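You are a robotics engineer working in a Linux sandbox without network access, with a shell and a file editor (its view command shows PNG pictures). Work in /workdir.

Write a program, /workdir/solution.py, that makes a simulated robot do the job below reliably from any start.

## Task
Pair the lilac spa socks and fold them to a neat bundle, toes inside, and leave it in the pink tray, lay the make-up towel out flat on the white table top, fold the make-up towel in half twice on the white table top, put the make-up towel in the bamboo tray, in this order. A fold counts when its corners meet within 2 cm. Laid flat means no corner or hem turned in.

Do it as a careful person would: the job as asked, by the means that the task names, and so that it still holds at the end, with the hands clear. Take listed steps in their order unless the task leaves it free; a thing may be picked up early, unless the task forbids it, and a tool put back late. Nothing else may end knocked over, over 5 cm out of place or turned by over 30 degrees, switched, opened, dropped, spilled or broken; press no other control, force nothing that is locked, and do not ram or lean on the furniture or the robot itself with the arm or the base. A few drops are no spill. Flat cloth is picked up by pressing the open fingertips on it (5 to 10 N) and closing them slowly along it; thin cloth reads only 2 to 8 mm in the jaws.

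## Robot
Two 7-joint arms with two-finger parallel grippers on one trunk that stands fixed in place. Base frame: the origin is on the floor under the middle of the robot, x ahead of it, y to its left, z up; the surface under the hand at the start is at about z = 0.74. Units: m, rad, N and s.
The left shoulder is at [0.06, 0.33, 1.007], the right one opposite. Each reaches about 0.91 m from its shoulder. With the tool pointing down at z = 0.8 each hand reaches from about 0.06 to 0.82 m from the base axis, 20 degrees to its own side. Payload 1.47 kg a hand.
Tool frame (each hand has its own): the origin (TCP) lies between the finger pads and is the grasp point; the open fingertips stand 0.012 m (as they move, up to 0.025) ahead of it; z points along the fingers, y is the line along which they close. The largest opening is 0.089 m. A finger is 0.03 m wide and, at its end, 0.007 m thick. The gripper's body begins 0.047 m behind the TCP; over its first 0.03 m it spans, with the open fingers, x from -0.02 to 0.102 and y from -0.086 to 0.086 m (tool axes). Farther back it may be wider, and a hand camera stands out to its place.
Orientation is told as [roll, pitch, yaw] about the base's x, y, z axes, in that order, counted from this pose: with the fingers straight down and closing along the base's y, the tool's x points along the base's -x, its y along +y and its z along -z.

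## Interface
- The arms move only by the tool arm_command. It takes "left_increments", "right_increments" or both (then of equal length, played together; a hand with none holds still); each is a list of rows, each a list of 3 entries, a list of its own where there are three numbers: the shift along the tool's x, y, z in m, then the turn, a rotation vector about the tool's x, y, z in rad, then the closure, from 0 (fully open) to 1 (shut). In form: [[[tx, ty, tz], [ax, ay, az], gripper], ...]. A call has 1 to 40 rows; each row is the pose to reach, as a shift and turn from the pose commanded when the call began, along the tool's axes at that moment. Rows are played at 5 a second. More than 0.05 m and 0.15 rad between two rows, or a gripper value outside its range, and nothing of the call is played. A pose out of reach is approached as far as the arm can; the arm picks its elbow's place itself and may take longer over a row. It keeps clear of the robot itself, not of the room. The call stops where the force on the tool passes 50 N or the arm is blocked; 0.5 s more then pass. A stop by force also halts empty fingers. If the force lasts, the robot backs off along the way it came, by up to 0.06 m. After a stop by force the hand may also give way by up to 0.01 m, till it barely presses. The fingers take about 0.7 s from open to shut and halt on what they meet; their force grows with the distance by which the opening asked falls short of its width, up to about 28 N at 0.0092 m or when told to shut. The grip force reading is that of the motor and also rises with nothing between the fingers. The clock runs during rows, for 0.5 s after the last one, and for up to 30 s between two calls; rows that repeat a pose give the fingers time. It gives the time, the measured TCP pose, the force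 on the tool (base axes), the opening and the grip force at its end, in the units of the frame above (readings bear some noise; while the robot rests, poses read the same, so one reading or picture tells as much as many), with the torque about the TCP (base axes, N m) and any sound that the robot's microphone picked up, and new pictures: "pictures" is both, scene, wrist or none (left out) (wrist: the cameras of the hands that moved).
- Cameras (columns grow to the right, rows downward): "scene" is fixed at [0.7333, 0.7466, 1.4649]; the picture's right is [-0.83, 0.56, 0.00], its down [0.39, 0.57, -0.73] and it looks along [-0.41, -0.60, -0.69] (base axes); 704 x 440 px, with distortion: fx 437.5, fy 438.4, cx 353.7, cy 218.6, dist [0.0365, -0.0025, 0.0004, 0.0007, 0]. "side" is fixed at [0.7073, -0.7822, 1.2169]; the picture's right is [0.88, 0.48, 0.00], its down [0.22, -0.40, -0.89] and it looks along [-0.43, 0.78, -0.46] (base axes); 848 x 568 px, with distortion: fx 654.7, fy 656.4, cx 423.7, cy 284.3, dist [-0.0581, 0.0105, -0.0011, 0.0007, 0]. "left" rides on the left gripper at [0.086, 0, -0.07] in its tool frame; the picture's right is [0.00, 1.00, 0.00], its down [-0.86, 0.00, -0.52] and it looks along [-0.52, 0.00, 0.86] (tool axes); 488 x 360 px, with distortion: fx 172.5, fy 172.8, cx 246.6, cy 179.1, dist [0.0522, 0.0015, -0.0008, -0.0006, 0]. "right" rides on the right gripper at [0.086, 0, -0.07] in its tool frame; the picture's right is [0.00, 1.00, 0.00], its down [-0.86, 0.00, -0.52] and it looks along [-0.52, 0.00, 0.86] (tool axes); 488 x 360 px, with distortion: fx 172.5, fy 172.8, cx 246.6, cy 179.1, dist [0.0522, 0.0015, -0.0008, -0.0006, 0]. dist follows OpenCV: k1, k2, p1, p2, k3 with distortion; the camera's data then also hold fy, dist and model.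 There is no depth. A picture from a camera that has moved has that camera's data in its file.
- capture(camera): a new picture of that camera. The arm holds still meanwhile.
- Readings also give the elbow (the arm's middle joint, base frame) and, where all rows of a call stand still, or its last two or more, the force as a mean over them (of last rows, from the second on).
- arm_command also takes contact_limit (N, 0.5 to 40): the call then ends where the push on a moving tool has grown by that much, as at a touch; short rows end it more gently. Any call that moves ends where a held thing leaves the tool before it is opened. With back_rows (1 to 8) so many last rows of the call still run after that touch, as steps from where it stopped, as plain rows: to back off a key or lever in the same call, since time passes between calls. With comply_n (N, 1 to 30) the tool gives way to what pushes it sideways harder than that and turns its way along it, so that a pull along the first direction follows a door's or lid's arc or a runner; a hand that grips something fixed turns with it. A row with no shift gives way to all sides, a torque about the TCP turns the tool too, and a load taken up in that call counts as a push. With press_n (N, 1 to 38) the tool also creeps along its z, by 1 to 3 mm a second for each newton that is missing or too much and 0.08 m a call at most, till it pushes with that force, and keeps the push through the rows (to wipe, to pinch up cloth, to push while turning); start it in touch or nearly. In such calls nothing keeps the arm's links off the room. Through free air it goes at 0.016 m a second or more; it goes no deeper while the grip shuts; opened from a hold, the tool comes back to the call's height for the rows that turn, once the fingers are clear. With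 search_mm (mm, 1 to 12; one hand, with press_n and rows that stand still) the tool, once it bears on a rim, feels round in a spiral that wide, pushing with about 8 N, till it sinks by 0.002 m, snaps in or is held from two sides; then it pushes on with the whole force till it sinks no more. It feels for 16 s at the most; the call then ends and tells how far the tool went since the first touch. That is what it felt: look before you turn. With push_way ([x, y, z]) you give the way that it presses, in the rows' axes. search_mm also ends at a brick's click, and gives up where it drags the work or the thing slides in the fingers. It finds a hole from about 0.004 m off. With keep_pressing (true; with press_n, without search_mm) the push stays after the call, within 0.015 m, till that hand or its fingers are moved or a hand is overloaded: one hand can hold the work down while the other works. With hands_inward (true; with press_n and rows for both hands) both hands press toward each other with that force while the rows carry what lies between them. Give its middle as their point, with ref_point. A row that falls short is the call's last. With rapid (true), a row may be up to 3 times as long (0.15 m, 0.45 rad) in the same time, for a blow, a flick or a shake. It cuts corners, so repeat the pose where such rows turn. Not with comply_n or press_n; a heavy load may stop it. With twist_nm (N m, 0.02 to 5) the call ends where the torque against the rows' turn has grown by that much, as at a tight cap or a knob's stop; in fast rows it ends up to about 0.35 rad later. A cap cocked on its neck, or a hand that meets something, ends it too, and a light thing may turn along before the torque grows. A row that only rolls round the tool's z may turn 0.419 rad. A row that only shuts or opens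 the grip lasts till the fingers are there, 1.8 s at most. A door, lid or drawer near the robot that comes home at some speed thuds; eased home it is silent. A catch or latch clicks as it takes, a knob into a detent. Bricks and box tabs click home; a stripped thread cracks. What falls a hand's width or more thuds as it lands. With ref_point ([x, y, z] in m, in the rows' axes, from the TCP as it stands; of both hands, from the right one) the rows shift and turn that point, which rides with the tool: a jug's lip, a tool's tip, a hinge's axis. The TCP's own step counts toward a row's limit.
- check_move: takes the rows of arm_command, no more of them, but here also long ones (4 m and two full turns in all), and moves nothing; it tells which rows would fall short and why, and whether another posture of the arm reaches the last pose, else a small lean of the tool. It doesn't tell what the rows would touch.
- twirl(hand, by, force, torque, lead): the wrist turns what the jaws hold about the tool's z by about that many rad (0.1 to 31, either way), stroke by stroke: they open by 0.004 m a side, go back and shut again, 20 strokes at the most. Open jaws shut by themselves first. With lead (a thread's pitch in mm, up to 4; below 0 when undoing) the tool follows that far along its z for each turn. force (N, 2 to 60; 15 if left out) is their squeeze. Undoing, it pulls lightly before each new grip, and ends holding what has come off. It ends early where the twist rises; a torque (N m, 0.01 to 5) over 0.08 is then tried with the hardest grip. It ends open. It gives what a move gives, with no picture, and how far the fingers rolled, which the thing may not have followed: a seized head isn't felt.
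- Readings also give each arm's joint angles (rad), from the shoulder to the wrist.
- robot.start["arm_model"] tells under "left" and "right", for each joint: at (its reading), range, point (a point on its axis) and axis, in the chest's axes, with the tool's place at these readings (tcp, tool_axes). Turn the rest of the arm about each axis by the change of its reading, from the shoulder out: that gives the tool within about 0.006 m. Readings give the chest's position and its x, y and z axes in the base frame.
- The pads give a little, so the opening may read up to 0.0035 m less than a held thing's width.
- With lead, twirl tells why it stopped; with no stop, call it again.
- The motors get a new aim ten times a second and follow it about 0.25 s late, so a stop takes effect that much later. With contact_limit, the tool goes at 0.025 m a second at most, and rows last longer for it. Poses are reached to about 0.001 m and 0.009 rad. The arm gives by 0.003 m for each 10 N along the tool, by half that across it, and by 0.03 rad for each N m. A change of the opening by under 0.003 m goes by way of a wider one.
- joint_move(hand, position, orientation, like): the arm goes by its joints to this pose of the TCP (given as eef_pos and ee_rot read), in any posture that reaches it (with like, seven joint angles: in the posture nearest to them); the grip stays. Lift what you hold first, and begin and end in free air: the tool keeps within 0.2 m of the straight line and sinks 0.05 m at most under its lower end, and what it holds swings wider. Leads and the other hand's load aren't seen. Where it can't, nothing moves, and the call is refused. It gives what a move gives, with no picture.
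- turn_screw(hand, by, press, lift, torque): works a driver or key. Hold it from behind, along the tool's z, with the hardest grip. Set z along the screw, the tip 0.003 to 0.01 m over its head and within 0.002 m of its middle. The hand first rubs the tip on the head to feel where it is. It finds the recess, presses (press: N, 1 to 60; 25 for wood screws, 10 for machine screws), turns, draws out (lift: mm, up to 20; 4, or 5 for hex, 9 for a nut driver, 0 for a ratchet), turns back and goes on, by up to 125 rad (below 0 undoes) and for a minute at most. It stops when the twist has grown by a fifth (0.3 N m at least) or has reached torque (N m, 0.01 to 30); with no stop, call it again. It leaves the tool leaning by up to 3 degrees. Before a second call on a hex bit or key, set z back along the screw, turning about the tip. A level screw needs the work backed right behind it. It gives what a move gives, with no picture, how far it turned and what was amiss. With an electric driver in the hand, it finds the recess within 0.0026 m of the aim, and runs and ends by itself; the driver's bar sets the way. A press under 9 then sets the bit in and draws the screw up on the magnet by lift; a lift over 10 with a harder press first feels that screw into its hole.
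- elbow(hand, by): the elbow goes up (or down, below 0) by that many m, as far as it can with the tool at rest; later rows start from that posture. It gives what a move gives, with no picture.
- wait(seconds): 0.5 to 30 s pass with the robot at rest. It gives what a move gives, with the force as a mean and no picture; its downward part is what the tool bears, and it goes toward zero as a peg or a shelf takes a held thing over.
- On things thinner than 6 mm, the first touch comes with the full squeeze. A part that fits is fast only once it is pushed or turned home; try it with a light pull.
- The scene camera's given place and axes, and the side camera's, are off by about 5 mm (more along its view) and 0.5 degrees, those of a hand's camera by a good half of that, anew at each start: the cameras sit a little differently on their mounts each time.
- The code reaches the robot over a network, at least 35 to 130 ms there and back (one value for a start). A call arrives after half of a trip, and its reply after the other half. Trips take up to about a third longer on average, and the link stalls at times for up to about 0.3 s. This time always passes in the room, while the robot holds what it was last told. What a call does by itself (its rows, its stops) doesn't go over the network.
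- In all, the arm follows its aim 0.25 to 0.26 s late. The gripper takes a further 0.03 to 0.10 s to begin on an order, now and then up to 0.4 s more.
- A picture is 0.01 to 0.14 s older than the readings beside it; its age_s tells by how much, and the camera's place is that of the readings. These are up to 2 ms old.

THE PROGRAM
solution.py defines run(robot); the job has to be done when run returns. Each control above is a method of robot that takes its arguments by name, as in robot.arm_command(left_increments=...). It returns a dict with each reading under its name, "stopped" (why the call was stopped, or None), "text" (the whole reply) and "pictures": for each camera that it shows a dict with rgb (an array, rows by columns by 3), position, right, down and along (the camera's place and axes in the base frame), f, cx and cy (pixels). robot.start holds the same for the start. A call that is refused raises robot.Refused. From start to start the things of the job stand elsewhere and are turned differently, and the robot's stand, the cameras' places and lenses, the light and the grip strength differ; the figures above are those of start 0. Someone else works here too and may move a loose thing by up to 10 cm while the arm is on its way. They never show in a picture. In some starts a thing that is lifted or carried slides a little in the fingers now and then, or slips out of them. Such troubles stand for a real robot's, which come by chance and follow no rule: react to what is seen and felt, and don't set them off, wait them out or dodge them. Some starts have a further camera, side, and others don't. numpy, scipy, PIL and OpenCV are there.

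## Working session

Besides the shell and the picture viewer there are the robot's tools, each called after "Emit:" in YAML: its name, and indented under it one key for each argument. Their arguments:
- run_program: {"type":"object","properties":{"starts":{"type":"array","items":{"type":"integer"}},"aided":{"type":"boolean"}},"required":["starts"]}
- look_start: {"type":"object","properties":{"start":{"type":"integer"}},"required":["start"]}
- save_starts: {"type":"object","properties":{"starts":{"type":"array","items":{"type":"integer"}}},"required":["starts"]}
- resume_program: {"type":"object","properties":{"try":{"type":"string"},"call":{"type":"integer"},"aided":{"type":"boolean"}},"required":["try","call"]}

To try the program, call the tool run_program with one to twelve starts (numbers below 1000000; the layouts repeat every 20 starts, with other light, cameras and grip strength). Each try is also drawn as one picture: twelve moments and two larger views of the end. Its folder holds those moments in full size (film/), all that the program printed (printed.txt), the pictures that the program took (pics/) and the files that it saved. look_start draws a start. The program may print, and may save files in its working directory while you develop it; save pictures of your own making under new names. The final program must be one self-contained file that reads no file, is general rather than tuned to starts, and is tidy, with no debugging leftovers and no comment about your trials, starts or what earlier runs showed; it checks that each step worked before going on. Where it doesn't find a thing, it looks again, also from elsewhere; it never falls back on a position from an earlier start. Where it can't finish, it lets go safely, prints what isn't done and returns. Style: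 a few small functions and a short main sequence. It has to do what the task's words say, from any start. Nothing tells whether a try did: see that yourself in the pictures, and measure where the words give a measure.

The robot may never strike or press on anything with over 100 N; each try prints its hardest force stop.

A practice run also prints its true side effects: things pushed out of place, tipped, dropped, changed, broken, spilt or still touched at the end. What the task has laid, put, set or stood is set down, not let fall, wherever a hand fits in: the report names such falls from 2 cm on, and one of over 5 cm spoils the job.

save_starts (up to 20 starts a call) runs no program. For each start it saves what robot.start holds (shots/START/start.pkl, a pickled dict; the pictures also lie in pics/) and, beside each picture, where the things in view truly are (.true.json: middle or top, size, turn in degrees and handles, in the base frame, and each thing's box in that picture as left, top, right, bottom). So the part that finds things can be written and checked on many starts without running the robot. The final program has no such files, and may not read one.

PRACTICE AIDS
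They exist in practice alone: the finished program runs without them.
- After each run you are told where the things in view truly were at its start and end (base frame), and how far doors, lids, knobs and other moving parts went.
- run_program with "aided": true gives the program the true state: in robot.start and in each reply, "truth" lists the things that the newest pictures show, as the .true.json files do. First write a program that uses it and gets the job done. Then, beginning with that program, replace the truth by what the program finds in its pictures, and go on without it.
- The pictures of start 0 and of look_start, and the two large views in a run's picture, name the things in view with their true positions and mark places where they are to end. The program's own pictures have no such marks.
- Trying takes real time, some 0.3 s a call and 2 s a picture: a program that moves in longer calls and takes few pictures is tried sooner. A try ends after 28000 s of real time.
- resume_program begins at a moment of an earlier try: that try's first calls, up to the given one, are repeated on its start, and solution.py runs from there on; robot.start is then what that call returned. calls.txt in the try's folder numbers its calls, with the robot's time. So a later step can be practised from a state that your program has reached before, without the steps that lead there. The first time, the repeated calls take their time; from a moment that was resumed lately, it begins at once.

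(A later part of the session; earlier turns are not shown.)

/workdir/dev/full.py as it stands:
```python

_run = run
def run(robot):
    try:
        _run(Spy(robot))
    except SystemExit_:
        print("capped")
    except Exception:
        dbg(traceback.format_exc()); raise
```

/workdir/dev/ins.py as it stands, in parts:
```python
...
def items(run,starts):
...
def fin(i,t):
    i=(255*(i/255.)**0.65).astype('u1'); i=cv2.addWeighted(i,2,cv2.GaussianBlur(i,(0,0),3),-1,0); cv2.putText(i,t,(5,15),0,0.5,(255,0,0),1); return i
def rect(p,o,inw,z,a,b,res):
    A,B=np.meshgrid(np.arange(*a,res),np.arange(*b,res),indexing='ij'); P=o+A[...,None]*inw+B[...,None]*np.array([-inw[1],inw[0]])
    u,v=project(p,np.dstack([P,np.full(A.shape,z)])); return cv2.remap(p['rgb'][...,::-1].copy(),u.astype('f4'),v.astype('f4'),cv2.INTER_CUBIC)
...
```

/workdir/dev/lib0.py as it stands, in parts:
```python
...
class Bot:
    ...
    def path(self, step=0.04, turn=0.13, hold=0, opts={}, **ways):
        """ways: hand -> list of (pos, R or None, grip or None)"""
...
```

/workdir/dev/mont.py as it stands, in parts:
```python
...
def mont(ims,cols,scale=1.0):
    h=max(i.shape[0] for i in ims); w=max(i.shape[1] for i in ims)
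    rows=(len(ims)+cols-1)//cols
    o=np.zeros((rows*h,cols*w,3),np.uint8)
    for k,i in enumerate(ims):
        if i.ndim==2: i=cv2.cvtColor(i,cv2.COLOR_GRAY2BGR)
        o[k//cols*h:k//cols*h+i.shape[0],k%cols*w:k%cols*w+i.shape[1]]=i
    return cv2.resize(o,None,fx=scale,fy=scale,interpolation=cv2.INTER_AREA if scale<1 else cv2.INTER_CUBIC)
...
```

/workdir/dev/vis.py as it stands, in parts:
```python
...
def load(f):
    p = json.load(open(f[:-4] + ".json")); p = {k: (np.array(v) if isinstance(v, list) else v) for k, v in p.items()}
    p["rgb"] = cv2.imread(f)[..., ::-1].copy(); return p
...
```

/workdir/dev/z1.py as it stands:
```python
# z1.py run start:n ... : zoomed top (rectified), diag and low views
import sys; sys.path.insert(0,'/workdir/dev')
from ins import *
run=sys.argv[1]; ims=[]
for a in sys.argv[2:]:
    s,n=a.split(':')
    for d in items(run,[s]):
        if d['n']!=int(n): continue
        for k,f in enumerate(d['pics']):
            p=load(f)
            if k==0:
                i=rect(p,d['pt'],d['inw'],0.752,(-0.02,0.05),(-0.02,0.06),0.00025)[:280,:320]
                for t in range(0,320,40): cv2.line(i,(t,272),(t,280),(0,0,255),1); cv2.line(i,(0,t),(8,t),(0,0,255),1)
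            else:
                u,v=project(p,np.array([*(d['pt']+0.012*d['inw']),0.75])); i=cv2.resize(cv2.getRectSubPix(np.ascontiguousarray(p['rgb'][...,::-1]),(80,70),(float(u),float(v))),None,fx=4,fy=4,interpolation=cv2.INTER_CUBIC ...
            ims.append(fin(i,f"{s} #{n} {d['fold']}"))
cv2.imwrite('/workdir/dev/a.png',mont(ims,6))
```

View /workdir/dev/a.png

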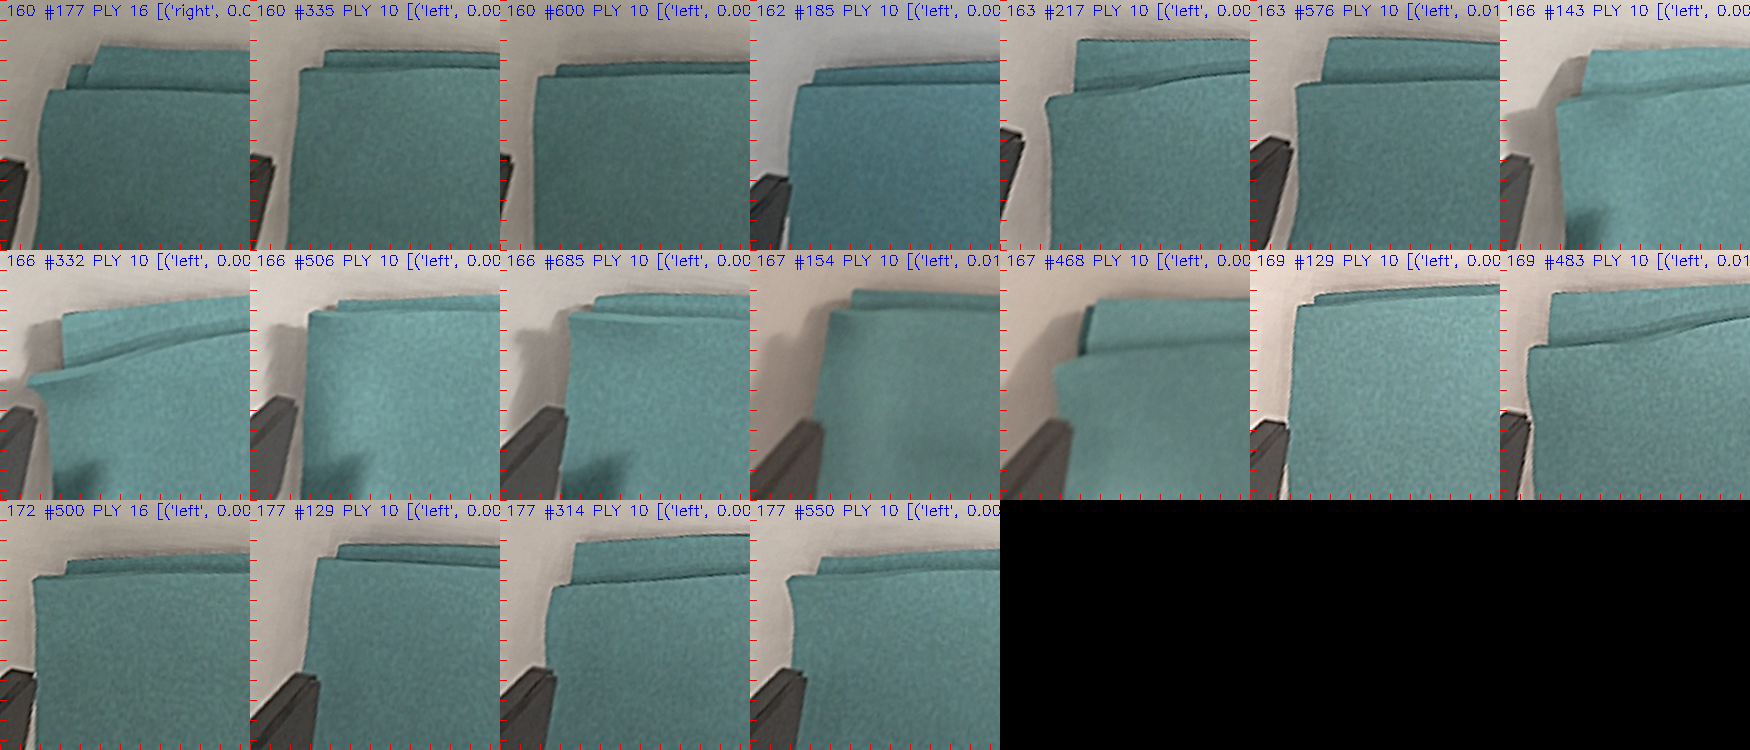

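```bash
cd /workdir; python dev/z1.py 019 164:187 164:523 165:191 165:493 176:180 176:325 178:166 178:344 167:411 167:166
```

```text
(no output)
```

View /workdir/dev/a.png

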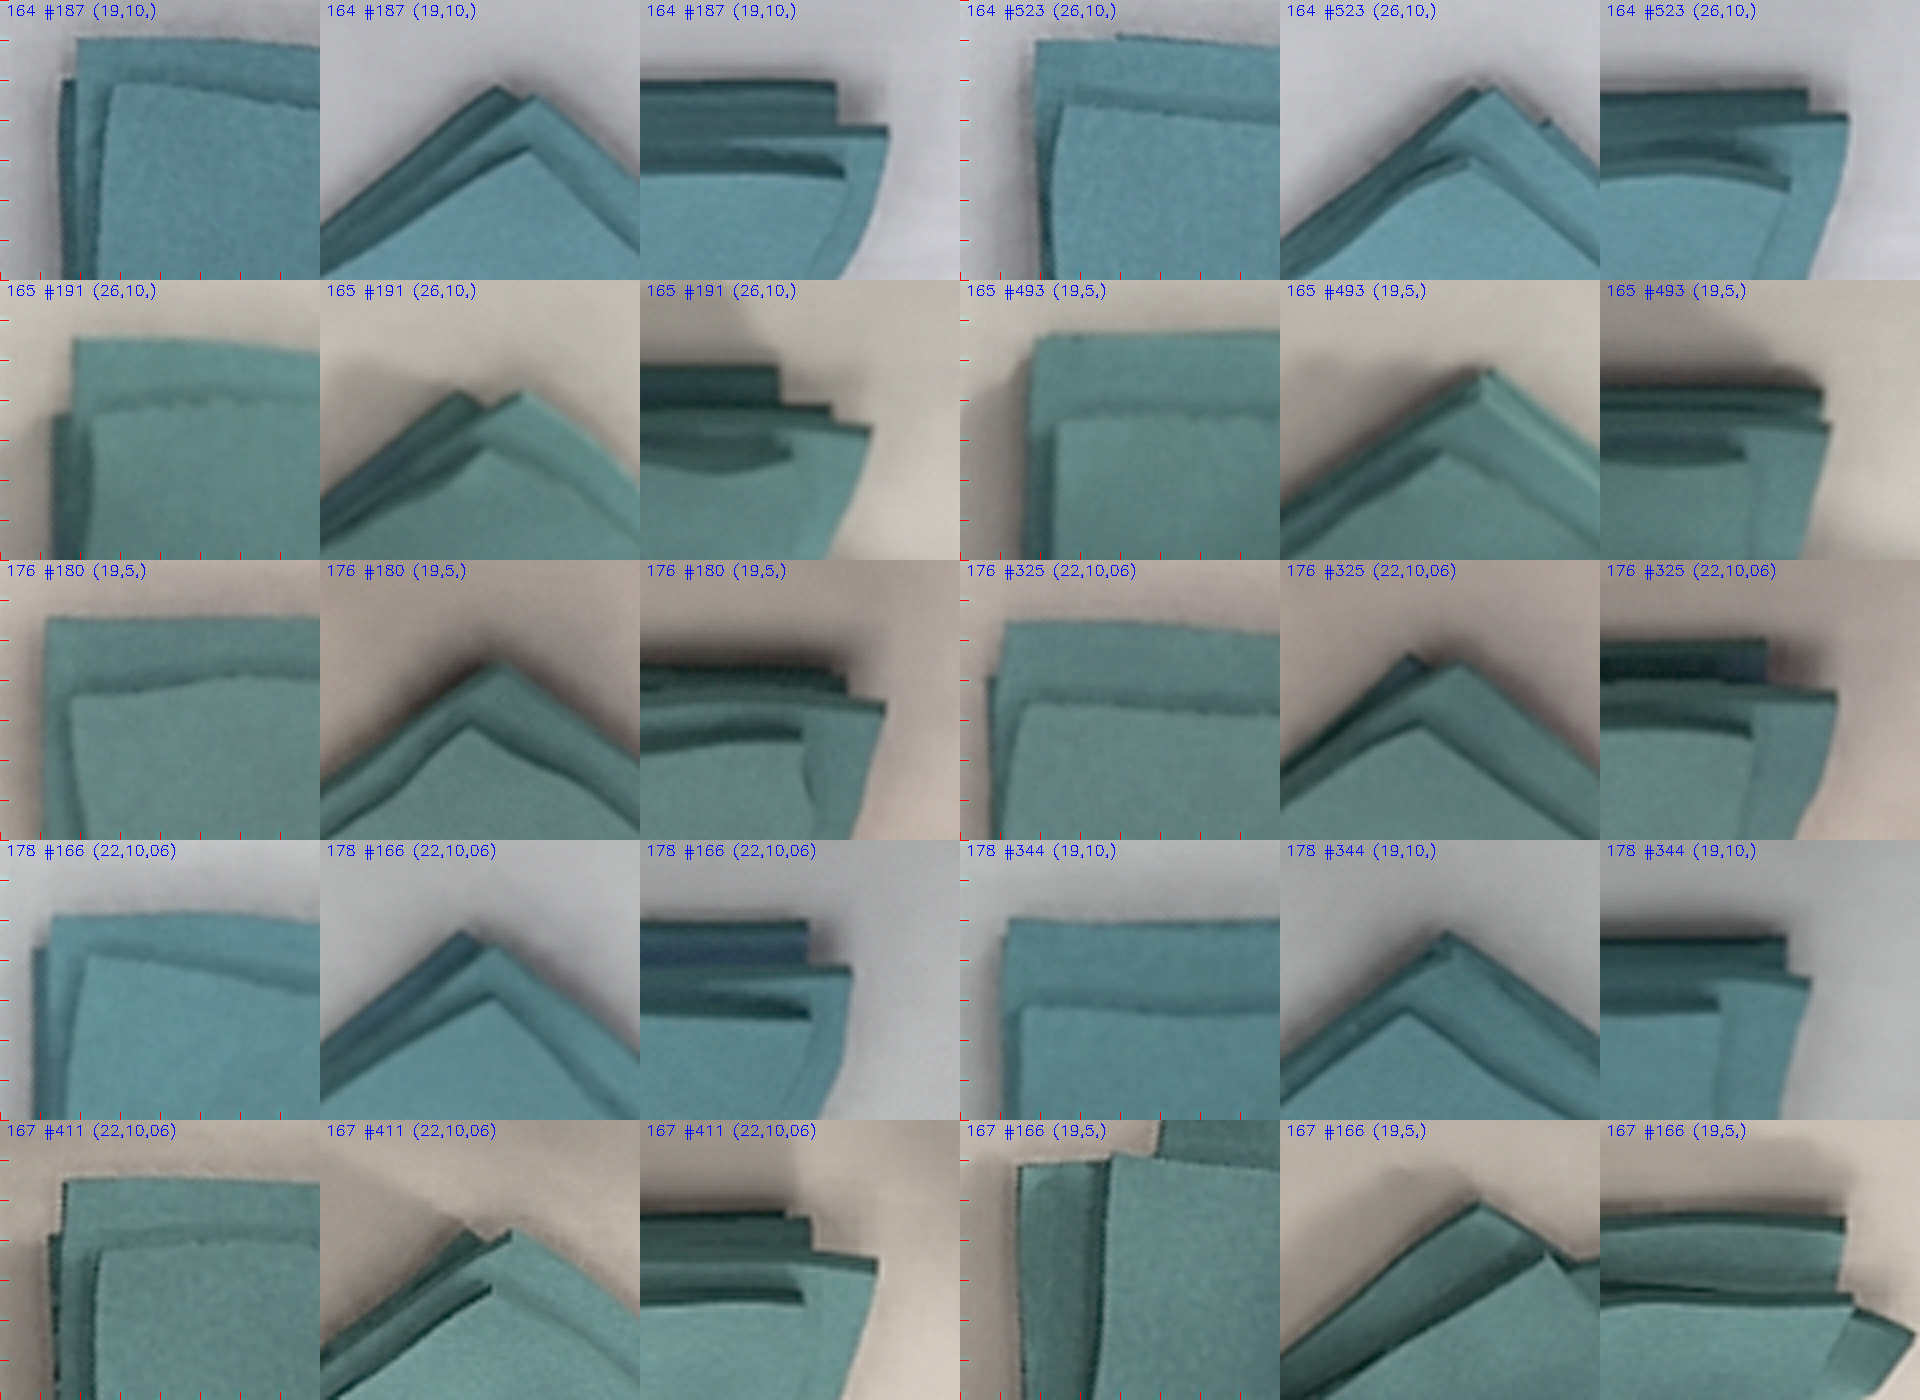

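```bash
cd /workdir; cat > dev/h3.py <<'EOF'
import sys,re,glob,numpy as np
def truth(l):
    m=re.search(r"\('make', (.*?), None\)",l); return eval(m[1]) if m else None
for run in sys.argv[1:]:
  for f in sorted(glob.glob(f'/workdir/runs/{run}_start*/log.txt')):
    L=open(f).read().split('\n'); prev=None
    for i,l in enumerate(L):
        if re.match(r'LOOK \d+ 1 0\.06',l):
            t=next(truth(x) for x in L[i::-1] if 'capture' in x and truth(x)); C=np.array(t[1])
            far=C[np.argsort(C[:,0])[2:]]; near=C[np.argsort(C[:,0])[:2]]; far=far[np.argsort(far[:,1])]; near=near[np.argsort(near[:,1])]
            d=lambda a,b:round(1000*np.linalg.norm(a-b))
            z=lambda a:round(1000*(a[2]-0.74))
            print(run,f.split('start')[1][:3],l.split()[1],'near',d(*near),'zD',z(near[0]),'zC',z(near[1]),'| far',d(*far),'zD',z(far[0]),'zC',z(far[1]),'| D',d(near[0],far[0]),'C',d(near[1],far[1]))
EOF
python dev/h3.py 018 019
```

```text
018 161 124 near 222 zD 4 zC 27 | far 222 zD 5 zC 23 | D 298 C 285
018 161 360 near 220 zD 8 zC 32 | far 226 zD 7 zC 15 | D 296 C 284
018 164 229 near 224 zD 3 zC 17 | far 223 zD 3 zC 23 | D 299 C 288
018 165 127 near 225 zD 8 zC 19 | far 219 zD 4 zC 14 | D 305 C 289
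018 167 210 near 215 zD 3 zC 33 | far 223 zD 3 zC 14 | D 299 C 283
018 168 159 near 225 zD 11 zC 17 | far 226 zD 8 zC 12 | D 298 C 289
018 168 437 near 221 zD 14 zC 33 | far 225 zD 8 zC 15 | D 297 C 290
018 170 124 near 239 zD 6 zC 15 | far 220 zD 12 zC 21 | D 292 C 288
018 170 377 near 213 zD 3 zC 31 | far 224 zD 5 zC 15 | D 298 C 283
018 171 123 near 221 zD 8 zC 31 | far 222 zD 3 zC 30 | D 298 C 281
018 171 401 near 225 zD 14 zC 14 | far 227 zD 11 zC 18 | D 296 C 291
018 173 116 near 223 zD 13 zC 28 | far 227 zD 8 zC 13 | D 297 C 292
018 173 392 near 222 zD 9 zC 26 | far 224 zD 3 zC 26 | D 297 C 287
018 175 128 near 226 zD 16 zC 12 | far 227 zD 9 zC 15 | D 297 C 288
018 175 355 near 222 zD 3 zC 15 | far 228 zD 4 zC 17 | D 297 C 291
018 176 105 near 215 zD 3 zC 33 | far 219 zD 21 zC 27 | D 297 C 287
018 178 137 near 220 zD 16 zC 12 | far 226 zD 10 zC 20 | D 295 C 290
018 178 398 near 225 zD 3 zC 17 | far 228 zD 6 zC 17 | D 298 C 285
018 179 211 near 228 zD 8 zC 13 | far 223 zD 8 zC 27 | D 297 C 287
019 161 148 near 225 zD 9 zC 23 | far 220 zD 3 zC 17 | D 305 C 288
019 161 365 near 244 zD 3 zC 12 | far 217 zD 5 zC 25 | D 298 C 284
019 164 145 near 226 zD 3 zC 3 | far 228 zD 8 zC 17 | D 291 C 285
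019 164 372 near 242 zD 3 zC 15 | far 220 zD 5 zC 13 | D 297 C 288
019 164 481 near 226 zD 3 zC 5 | far 221 zD 6 zC 21 | D 298 C 290
019 165 148 near 212 zD 7 zC 3 | far 223 zD 3 zC 11 | D 310 C 287
019 165 450 near 226 zD 8 zC 15 | far 223 zD 8 zC 12 | D 298 C 290
019 167 124 near 241 zD 7 zC 14 | far 217 zD 11 zC 15 | D 295 C 285
019 167 369 near 225 zD 8 zC 19 | far 220 zD 3 zC 10 | D 303 C 283
019 168 164 near 227 zD 11 zC 12 | far 220 zD 8 zC 30 | D 297 C 281
019 168 321 near 226 zD 11 zC 14 | far 227 zD 9 zC 14 | D 299 C 285
019 168 487 near 224 zD 17 zC 25 | far 220 zD 3 zC 16 | D 302 C 287
019 170 104 near 227 zD 7 zC 9 | far 220 zD 3 zC 14 | D 302 C 280
019 170 397 near 223 zD 3 zC 21 | far 236 zD 3 zC 31 | D 298 C 286
019 171 103 near 223 zD 8 zC 21 | far 225 zD 5 zC 16 | D 295 C 288
019 171 314 near 227 zD 8 zC 14 | far 224 zD 3 zC 15 | D 298 C 289
019 171 528 near 243 zD 3 zC 14 | far 221 zD 3 zC 12 | D 298 C 290
019 173 150 near 224 zD 3 zC 3 | far 219 zD 7 zC 14 | D 297 C 288
019 173 274 near 243 zD 3 zC 13 | far 219 zD 3 zC 18 | D 296 C 288
019 173 382 near 225 zD 13 zC 19 | far 226 zD 4 zC 14 | D 298 C 285
019 175 328 near 223 zD 12 zC 13 | far 223 zD 3 zC 18 | D 292 C 289
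019 175 496 near 223 zD 7 zC 13 | far 226 zD 13 zC 15 | D 298 C 283
019 176 138 near 226 zD 9 zC 12 | far 220 zD 9 zC 29 | D 299 C 283
019 176 283 near 223 zD 4 zC 3 | far 224 zD 8 zC 26 | D 288 C 286
019 178 124 near 222 zD 3 zC 3 | far 227 zD 12 zC 12 | D 291 C 288
019 178 302 near 224 zD 10 zC 22 | far 221 zD 9 zC 18 | D 296 C 287
019 178 492 near 209 zD 13 zC 3 | far 221 zD 3 zC 17 | D 316 C 287
019 179 147 near 245 zD 3 zC 13 | far 214 zD 11 zC 24 | D 294 C 286
019 179 477 near 244 zD 3 zC 14 | far 215 zD 8 zC 3 | D 297 C 276
```

```bash
cd /workdir; for s in 168 170 173 164 165 167; do echo -n "$s: "; grep -B2 '^INSPECT' runs/019_start$s/log.txt | grep -o '^  #[0-9]* capture' | tr -d '\n'; echo; done; cat > dev/z6.py <<'EOF'
# z6.py run starts: corner before and after the stow
import sys; sys.path.insert(0,'/workdir/dev')
from ins import *
run=sys.argv[1]; ims=[]
for s in sys.argv[2:]:
    D=list(items(run,[s]))
    if len(D)<2 or D[-1]['low']: continue
    for d in D[-2:]:
        p=load(d['pics'][0]); i=rect(p,d['pt'],d['inw'],0.755+0.006*(not d['low']),(-0.02,0.05),(-0.02,0.06),0.00025)[:280,:320]
        for t in range(0,320,40): cv2.line(i,(t,272),(t,280),(0,0,255),1); cv2.line(i,(0,t),(8,t),(0,0,255),1)
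        ims.append(fin(i,f"{s} #{d['n']} {'table' if d['low'] else 'tray'}"))
    i=rect(p,d['pt'],d['inw'],0.76,(-0.06,0.22),(-0.05,0.27),0.001)[:280,:320]; ims.append(fin(i,''))
cv2.imwrite('/workdir/dev/a.png',mont(ims,6))
EOF
python dev/z6.py 019 168 170 173 164 165 167
```

```text
168:   #207 capture  #363 capture  #529 capture  #557 capture
170:   #148 capture  #440 capture  #468 capture
173:   #424 capture  #452 capture
164:   #187 capture  #523 capture  #550 capture
165:   #191 capture  #493 capture  #521 capture
167:   #166 capture  #411 capture  #438 capture
```

View /workdir/dev/a.png

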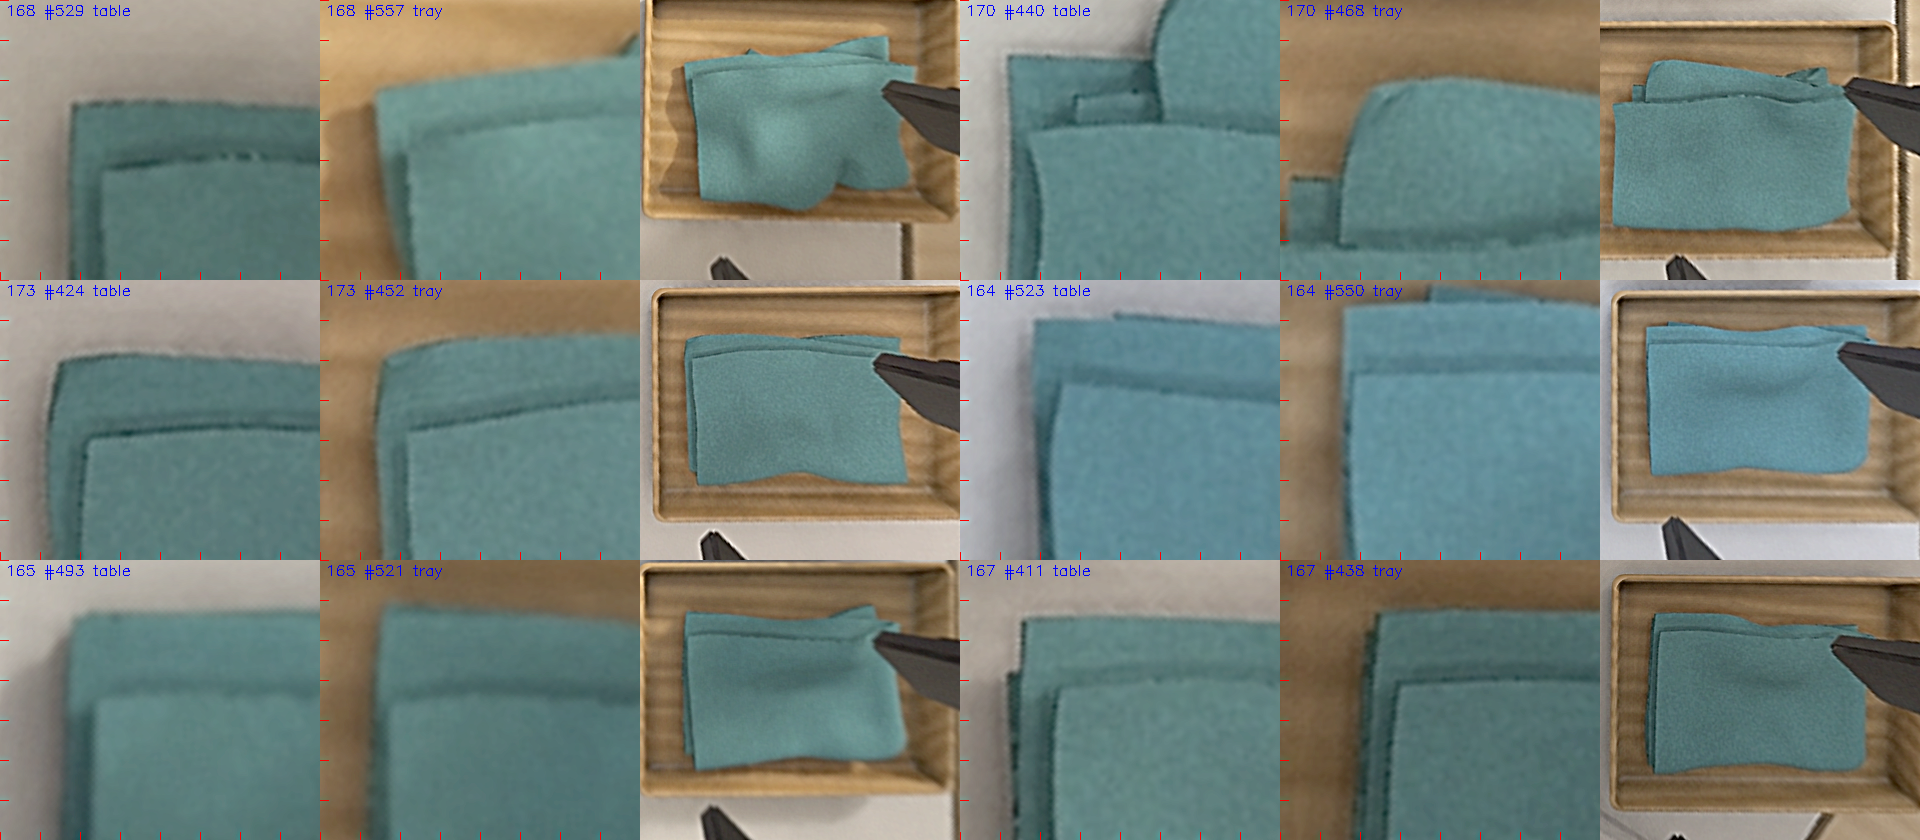

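```bash
cd /workdir && wc -l src/* dev/var.py dev/dbg.py dev/full.py && cat src/a_head.py src/b_geo.py src/c_see.py
```

```text
   32 src/a_head.py
   54 src/b_geo.py
  240 src/c_see.py
  117 src/d_sock_see.py
  125 src/e_arms.py
  398 src/f_cloth.py
  177 src/g_socks.py
  159 src/h_towel.py
   10 src/i_main.py
   76 dev/var.py
   37 dev/dbg.py
    9 dev/full.py
 1434 total
"""Pairs, folds and stows the spa socks, then spreads, folds and stows the make-up towel."""
import contextlib
import itertools
import math
import re

import cv2
import numpy as np
from scipy import ndimage, optimize, spatial
from scipy.spatial.transform import Rotation

HANDS = ("left", "right")
OTHER = {"left": "right", "right": "left"}
SIGN = {"left": 1, "right": -1}
SHOULDER = {"left": np.array([0.06, 0.33]), "right": np.array([0.06, -0.33])}
SHOULDER_Z = 1.007
DOWN = np.diag([-1.0, 1.0, -1.0])
X, Y = np.eye(2)
TABLE, NEAR_EDGE = 0.74, 0.21
OPEN = 0.089
FINGERTIP = 0.025

TOWEL = np.array([0.45, 0.29])
TRAYS = {"pink": (0.215, 0.195), "bamboo": (0.305, 0.225)}
TRAY_RIM, TRAY_FLOOR = 0.035, 0.006
ROUNDS = 12


class Mishap(Exception):
    """A step didn't go as planned, so the cloth has to be let go of and looked at afresh."""


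# ---------------------------------------------------------------- geometry

def unit(v):
    return np.asarray(v, float) / max(np.linalg.norm(v), 1e-9)


def way(angle):
    return np.array([math.cos(angle), math.sin(angle)])


def heading(v):
    return math.atan2(v[1], v[0])


def across(v):
    """The vector turned a quarter turn to its left."""
    return np.array([-v[1], v[0]])


def turned(points, angle):
    return np.asarray(points) @ np.array([way(angle), across(way(angle))])


def wrap(angle):
    return (angle + math.pi) % math.tau - math.pi


def gap(a, b):
    return float(np.linalg.norm(np.asarray(a) - b))


def at(point, height):
    """The place that high above a table point."""
    return np.array([point[0], point[1], TABLE + height])


def hand_axes(yaw, lean=(0.0, 0.0)):
    """Tool axes with the fingers down at that yaw, then leant so that they point towards lean (rad)."""
    tip = Rotation.from_rotvec([lean[1], -lean[0], 0.0])
    return (tip * Rotation.from_euler("z", yaw)).as_matrix() @ DOWN


def box(length, width):
    """Corners of a rectangle round the origin, with its length along x."""
    return np.array([(1, 1), (-1, 1), (-1, -1), (1, -1)]) * (length / 2, width / 2)


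def rim_points(polygon, step=0.002):
    """Evenly spaced points round a polygon."""
    closed = np.vstack([polygon, polygon[:1]])
    run = np.r_[0, np.cumsum(np.linalg.norm(np.diff(closed, axis=0), axis=1))]
    return np.column_stack([np.interp(np.arange(0, run[-1], step), run, column) for column in closed.T])


# ---------------------------------------------------------------- seeing

CELL = 0.002
ORIGIN = np.array([0.10, -0.80])
GRID = ORIGIN + CELL * np.dstack(np.mgrid[:470, :850])
# Hue (degrees), its tolerance and the least strength, in log(R/G) and log(B/G) against the white table.
COLOURS = {"sock": (66, 24, 0.14), "towel": (173, 15, 0.2), "pink": (6, 22, 0.12), "bamboo": (-62, 25, 0.32),
           "wood": (-62, 25, 0.17), "any": (0, 181, 0.16)}


def project(pic, points):
    """Pixel columns and rows of base-frame points; far outside the picture for what is behind it."""
    v = points - pic["position"]
    depth = np.maximum(v @ pic["along"], 1e-3)
    x, y = v @ pic["right"] / depth, v @ pic["down"] / depth
    k1, k2, p1, p2, k3 = pic.get("dist", np.zeros(5))
    r2 = np.minimum(x * x + y * y, 4.0)
    gain = 1 + r2 * (k1 + r2 * (k2 + r2 * k3))
    u = pic["f"] * (x * gain + 2 * p1 * x * y + p2 * (r2 + 2 * x * x)) + pic["cx"]
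    w = pic.get("fy", pic["f"]) * (y * gain + p1 * (r2 + 2 * y * y) + 2 * p2 * x * y) + pic["cy"]
    return np.float32(np.where(r2 < 4.0, u, -99)), np.float32(w)


def gripper_pixels(rgb):
    """What the hand's own body and black fingers hide in its camera's picture."""
    rgb = cv2.GaussianBlur(rgb, (0, 0), 1.2).astype(int)
    rows = rgb.shape[0]
    black = (rgb.max(2) < 70) & (np.ptp(rgb, axis=2) < 8 + 0.15 * rgb.max(2))
    black[:int(0.52 * rows)] = False
    black[int(0.885 * rows):] = True
    labels, _ = ndimage.label(ndimage.binary_opening(black, iterations=2))
    return ndimage.binary_dilation(labels == labels[-4, rgb.shape[1] // 2], iterations=4)


class View:
    """A hand camera's picture, read off at a two-dimensional array of places."""

    def __init__(self, pic, places):
        rgb = cv2.GaussianBlur(pic["rgb"].astype("f4"), (0, 0), 0.6)
        clear = ~gripper_pixels(pic["rgb"])
        chroma = np.log((rgb[..., [0, 2]] + 4) / (rgb[..., [1]] + 4))
        white = clear & (rgb.min(2) > 60) & (rgb.max(2) < 250) & (np.abs(chroma - [0.06, -0.06]).max(2) < 0.14)
        chroma -= np.median(chroma[white], 0) if white.sum() > 200 else [0.06, -0.06]
        layers = np.dstack([chroma, rgb.mean(2), clear]).astype("f4")
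        red, blue, self.light, clear = cv2.split(cv2.remap(layers, *project(pic, places), cv2.INTER_LINEAR))
        self.seen = clear > 0.99
        self.hue, self.strength = np.degrees(np.arctan2(blue, red)), np.hypot(red, blue)

    def shows(self, colour):
        hue, tolerance, strength = COLOURS[colour]
        return self.seen & (np.abs((self.hue - hue + 180) % 360 - 180) < tolerance) & (self.strength > strength)


class Table:
    """Pictures laid onto level planes over the table, as maps of square cells."""

    def __init__(self, pics, heights=(0.004,)):
        self.views = [View(pic, np.dstack([GRID, np.full(GRID.shape[:2], TABLE + height)]))
                      for pic in pics for height in heights]
        self.seen = np.any([view.seen for view in self.views], 0)

    def mask(self, colour):
        """Where all views that show the place agree on that colour."""
        agreed = np.all([view.shows(colour) | ~view.seen for view in self.views], 0)
        return ndimage.binary_opening(agreed & self.seen, np.ones((2, 2)))

    def cloth(self, colour, tray=False):
        """The parts of the table, short of the wall, or of a tray that cloth of this colour covers."""
        parts = blobs(self.mask(colour) & ((GRID[..., 0] < 0.9) | tray), 0.002)
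        return ndimage.binary_fill_holes(np.any(parts, 0)) if parts else np.zeros_like(self.seen)

    def taken(self, but):
        """Where the table isn't bare, apart from the cloth that is about to be moved."""
        dark = np.any([view.seen & (view.light < 0.45 * np.median(view.light[view.seen])) for view in self.views], 0)
        things = (self.mask("any") & (clearance(but) > 0.006)) | (dark & (clearance(but) > 0.03))
        return ndimage.binary_opening(things, iterations=3) | ~self.seen

    def line_contrast(self, points, normals):
        """How strongly a thin shadow, as under the edge of an upper layer, follows these points."""
        contrasts = []
        for view in self.views:
            shade = np.log(view.light + 1)
            ridges = np.maximum(cv2.GaussianBlur(shade, (0, 0), 2.5) - shade, 0)
            seen = sample(clearance(~view.seen), points) > 0.02
            across_line = [sample(ridges, points + offset * normals) for offset in np.arange(-0.012, 0.013, 0.002)]
            contrasts += [np.median(np.max(across_line, 0)[seen])] if seen.sum() > 10 else []
        return np.mean(contrasts) if contrasts else 0.0


def cells(points):
    """Map rows and columns of table points."""
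    return (np.asarray(points)[..., :2] - ORIGIN) / CELL


def sample(image, points):
    """Values of a map at table points."""
    return ndimage.map_coordinates(image.astype("f4"), cells(np.atleast_2d(points)).T, order=1, mode="nearest")


def paint(*polygons):
    """A map that is true inside the polygons."""
    image = np.zeros(GRID.shape[:2], np.uint8)
    for polygon in polygons:
        cv2.fillPoly(image, [np.round(cells(polygon)[:, ::-1] * 16).astype(np.int32)], 1, shift=4)
    return image > 0


def area(mask):
    return mask.sum() * CELL ** 2


def clearance(mask):
    """A map of the distance to the nearest true cell."""
    return cv2.distanceTransform((~mask).astype(np.uint8), cv2.DIST_L2, 5) * CELL


def blobs(mask, least):
    """Connected parts of a map with at least that area, the largest first."""
    count, labels, stats, _ = cv2.connectedComponentsWithStats(mask.astype(np.uint8))
    order = 1 + np.argsort(-stats[1:count, cv2.CC_STAT_AREA])
    return [labels == i for i in order if stats[i, cv2.CC_STAT_AREA] * CELL ** 2 >= least]


def outline(mask):
    """Evenly spaced table points round the largest part of a map."""
    contours, _ = cv2.findContours(mask.astype(np.uint8), cv2.RETR_EXTERNAL, cv2.CHAIN_APPROX_NONE)
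    points = ORIGIN + CELL * max(contours, key=cv2.contourArea)[:, 0, ::-1]
    return rim_points(ndimage.gaussian_filter1d(points, 1.0, axis=0, mode="wrap"), CELL)


def covering(values, polygon, coarse):
    """For every coarse-th cell, the mean of a map under the polygon when its origin is laid there."""
    small = cv2.blur(values.astype("f4"), (coarse, coarse))[::coarse, ::coarse]
    corners = polygon[:, ::-1] / (coarse * CELL)
    half = int(np.abs(corners).max()) + 2
    stamp = np.zeros((2 * half + 1, 2 * half + 1), "f4")
    cv2.fillPoly(stamp, [np.round((corners + half) * 16).astype(np.int32)], 1, shift=4)
    return cv2.filter2D(small, -1, stamp / stamp.sum(), borderType=cv2.BORDER_REPLICATE)


def free_spot(taken, polygon, wanted):
    """How well the polygon can keep clear of things near the wanted place (lower is better), and where."""
    points = GRID[::3, ::3]
    cost = covering(cv2.GaussianBlur(taken.astype("f4"), (0, 0), 8), polygon, 3)
    cost += (((points - wanted) * [1.5, 0.5]) ** 2).sum(2)
    return cost.min(), points[np.unravel_index(cost.argmin(), cost.shape)]


class Corner:
    """A corner of an outline: its point, the way into the cloth, its angle and how much of its point is missing."""

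    def __init__(self, rim, index):
        sides = [rim.take(index + way_round * np.arange(6, 22), 0, mode="wrap") for way_round in (1, -1)]
        starts = [side.mean(0) for side in sides]
        ways = [unit(side[8:].mean(0) - side[:8].mean(0)) for side in sides]
        steps = np.linalg.lstsq(np.column_stack([ways[0], -ways[1]]), starts[1] - starts[0], rcond=None)[0]
        self.point, self.inward = rim[index], unit(ways[0] + ways[1])
        self.angle = math.degrees(math.acos(np.clip(ways[0] @ ways[1], -1, 1)))
        self.missing = np.linalg.norm(rim - starts[0] - steps[0] * ways[0], axis=1).min()
        self.flaw = abs(self.angle - 90) / 15 + self.missing / 0.008


def corners(mask):
    """The corners that stand out of the largest part of a map."""
    rim = outline(mask)
    before, after = np.roll(rim, 15, 0) - rim, np.roll(rim, -15, 0) - rim
    cosine = (before * after).sum(1) / np.linalg.norm(before, axis=1) / np.linalg.norm(after, axis=1)
    peaks = np.nonzero((cosine == ndimage.maximum_filter1d(cosine, 25, mode="wrap")) & (cosine > -0.7))[0]
    found = [Corner(rim, index) for index in peaks]
    return [corner for corner in found if sample(mask, corner.point + 0.012 * corner.inward)[0] > 0.5]


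class Patch:
    """The smallest rectangle round the largest part of a map; its long axis points to the given side."""

    def __init__(self, mask, side=Y):
        self.rim = outline(mask)
        centre, size, degrees = cv2.minAreaRect(self.rim.astype("f4"))
        self.centre, self.length, self.width = np.array(centre), max(size), min(size)
        self.axis = way(math.radians(degrees + 90 * (size[1] > size[0])))
        self.axis *= 1 if self.axis @ side >= 0 else -1
        self.filled = area(mask) / (self.length * self.width)

    def farthest(self, outward):
        """The point of the outline that lies farthest that way."""
        return self.rim[np.argmax(self.rim @ outward)]

    def measures(self, length, width, less, more):
        """Whether the cloth fills a rectangle of that size, give or take so much."""
        excess = np.array([self.length - length, self.width - width])
        return self.filled > 0.86 and np.all(excess > -less) and np.all(excess < more)


def edge_of(mask, middle, outward, width=0.03):
    """Where the cloth ends on a strip that runs outward from a point within it."""
    offsets = GRID[mask] - middle
    along = (offsets @ outward)[np.abs(offsets @ across(outward)) < width / 2]
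    if not len(along):
        raise Mishap("the cloth isn't where it was expected")
    return middle + (along.max() + CELL / 2) * outward


def limb_end(mask, outward):
    """The middle of the end of a strip that points about that way, and the way in which it truly points."""
    points = GRID[mask]
    back = (points @ outward).max() - points @ outward
    near, far = (points[np.abs(back - distance) < 0.012].mean(0) for distance in (0.04, 0.1))
    return edge_of(mask, near, unit(near - far)), unit(near - far)


def find_tray(pic, colour, last=None):
    """Middle and long axis of the tray of that colour in a picture, or None. Those of the last sighting stand unless
    the picture shows them to be wrong."""
    table = Table([pic], (TRAY_RIM - 0.003, 0.012))
    mask = table.mask(colour)
    hidden = np.any([view.shows("sock") | view.shows("towel") | ~view.seen for view in table.views], 0)
    hidden = ndimage.binary_dilation(hidden, iterations=3) | (GRID[..., 0] < NEAR_EDGE) | (table.mask("wood") & ~mask)
    evidence = np.where(hidden, 0.0, 2.0 * mask - 1)
    length, width = TRAYS[colour]
    if last:
        bare = (evidence < 0) & paint(last[0] + turned(box(length - 0.02, width - 0.02), heading(last[1])))
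        dbg("BARE", round(area(bare), 4))
        if area(bare) < 0.003:
            return last

    def best_at(angle, coarse):
        inside, around = (covering(evidence, turned(box(length + rim, width + rim), angle), coarse)
                          * (length + rim) * (width + rim) for rim in (0, 0.04))
        score = (2 * inside - around) / (length * width)
        index = np.unravel_index(score.argmax(), score.shape)
        return score[index], angle, GRID[::coarse, ::coarse][index]

    def best_of(angles, coarse):
        return max((best_at(angle, coarse) for angle in angles), key=lambda fit: fit[0])

    rough = best_of(np.radians(np.arange(0, 180, 6)), 4)[1]
    score, angle, centre = best_of(rough + np.radians(np.arange(-4.5, 5, 1.5)), 2)
    dbg("TRAY", colour, round(float(score), 2), centre.round(3), round(math.degrees(angle)))
    found = score > 0.3 and gap(centre, last[0]) < 0.13 if last else score > 0.6
    return (centre, way(angle)) if found else last
```

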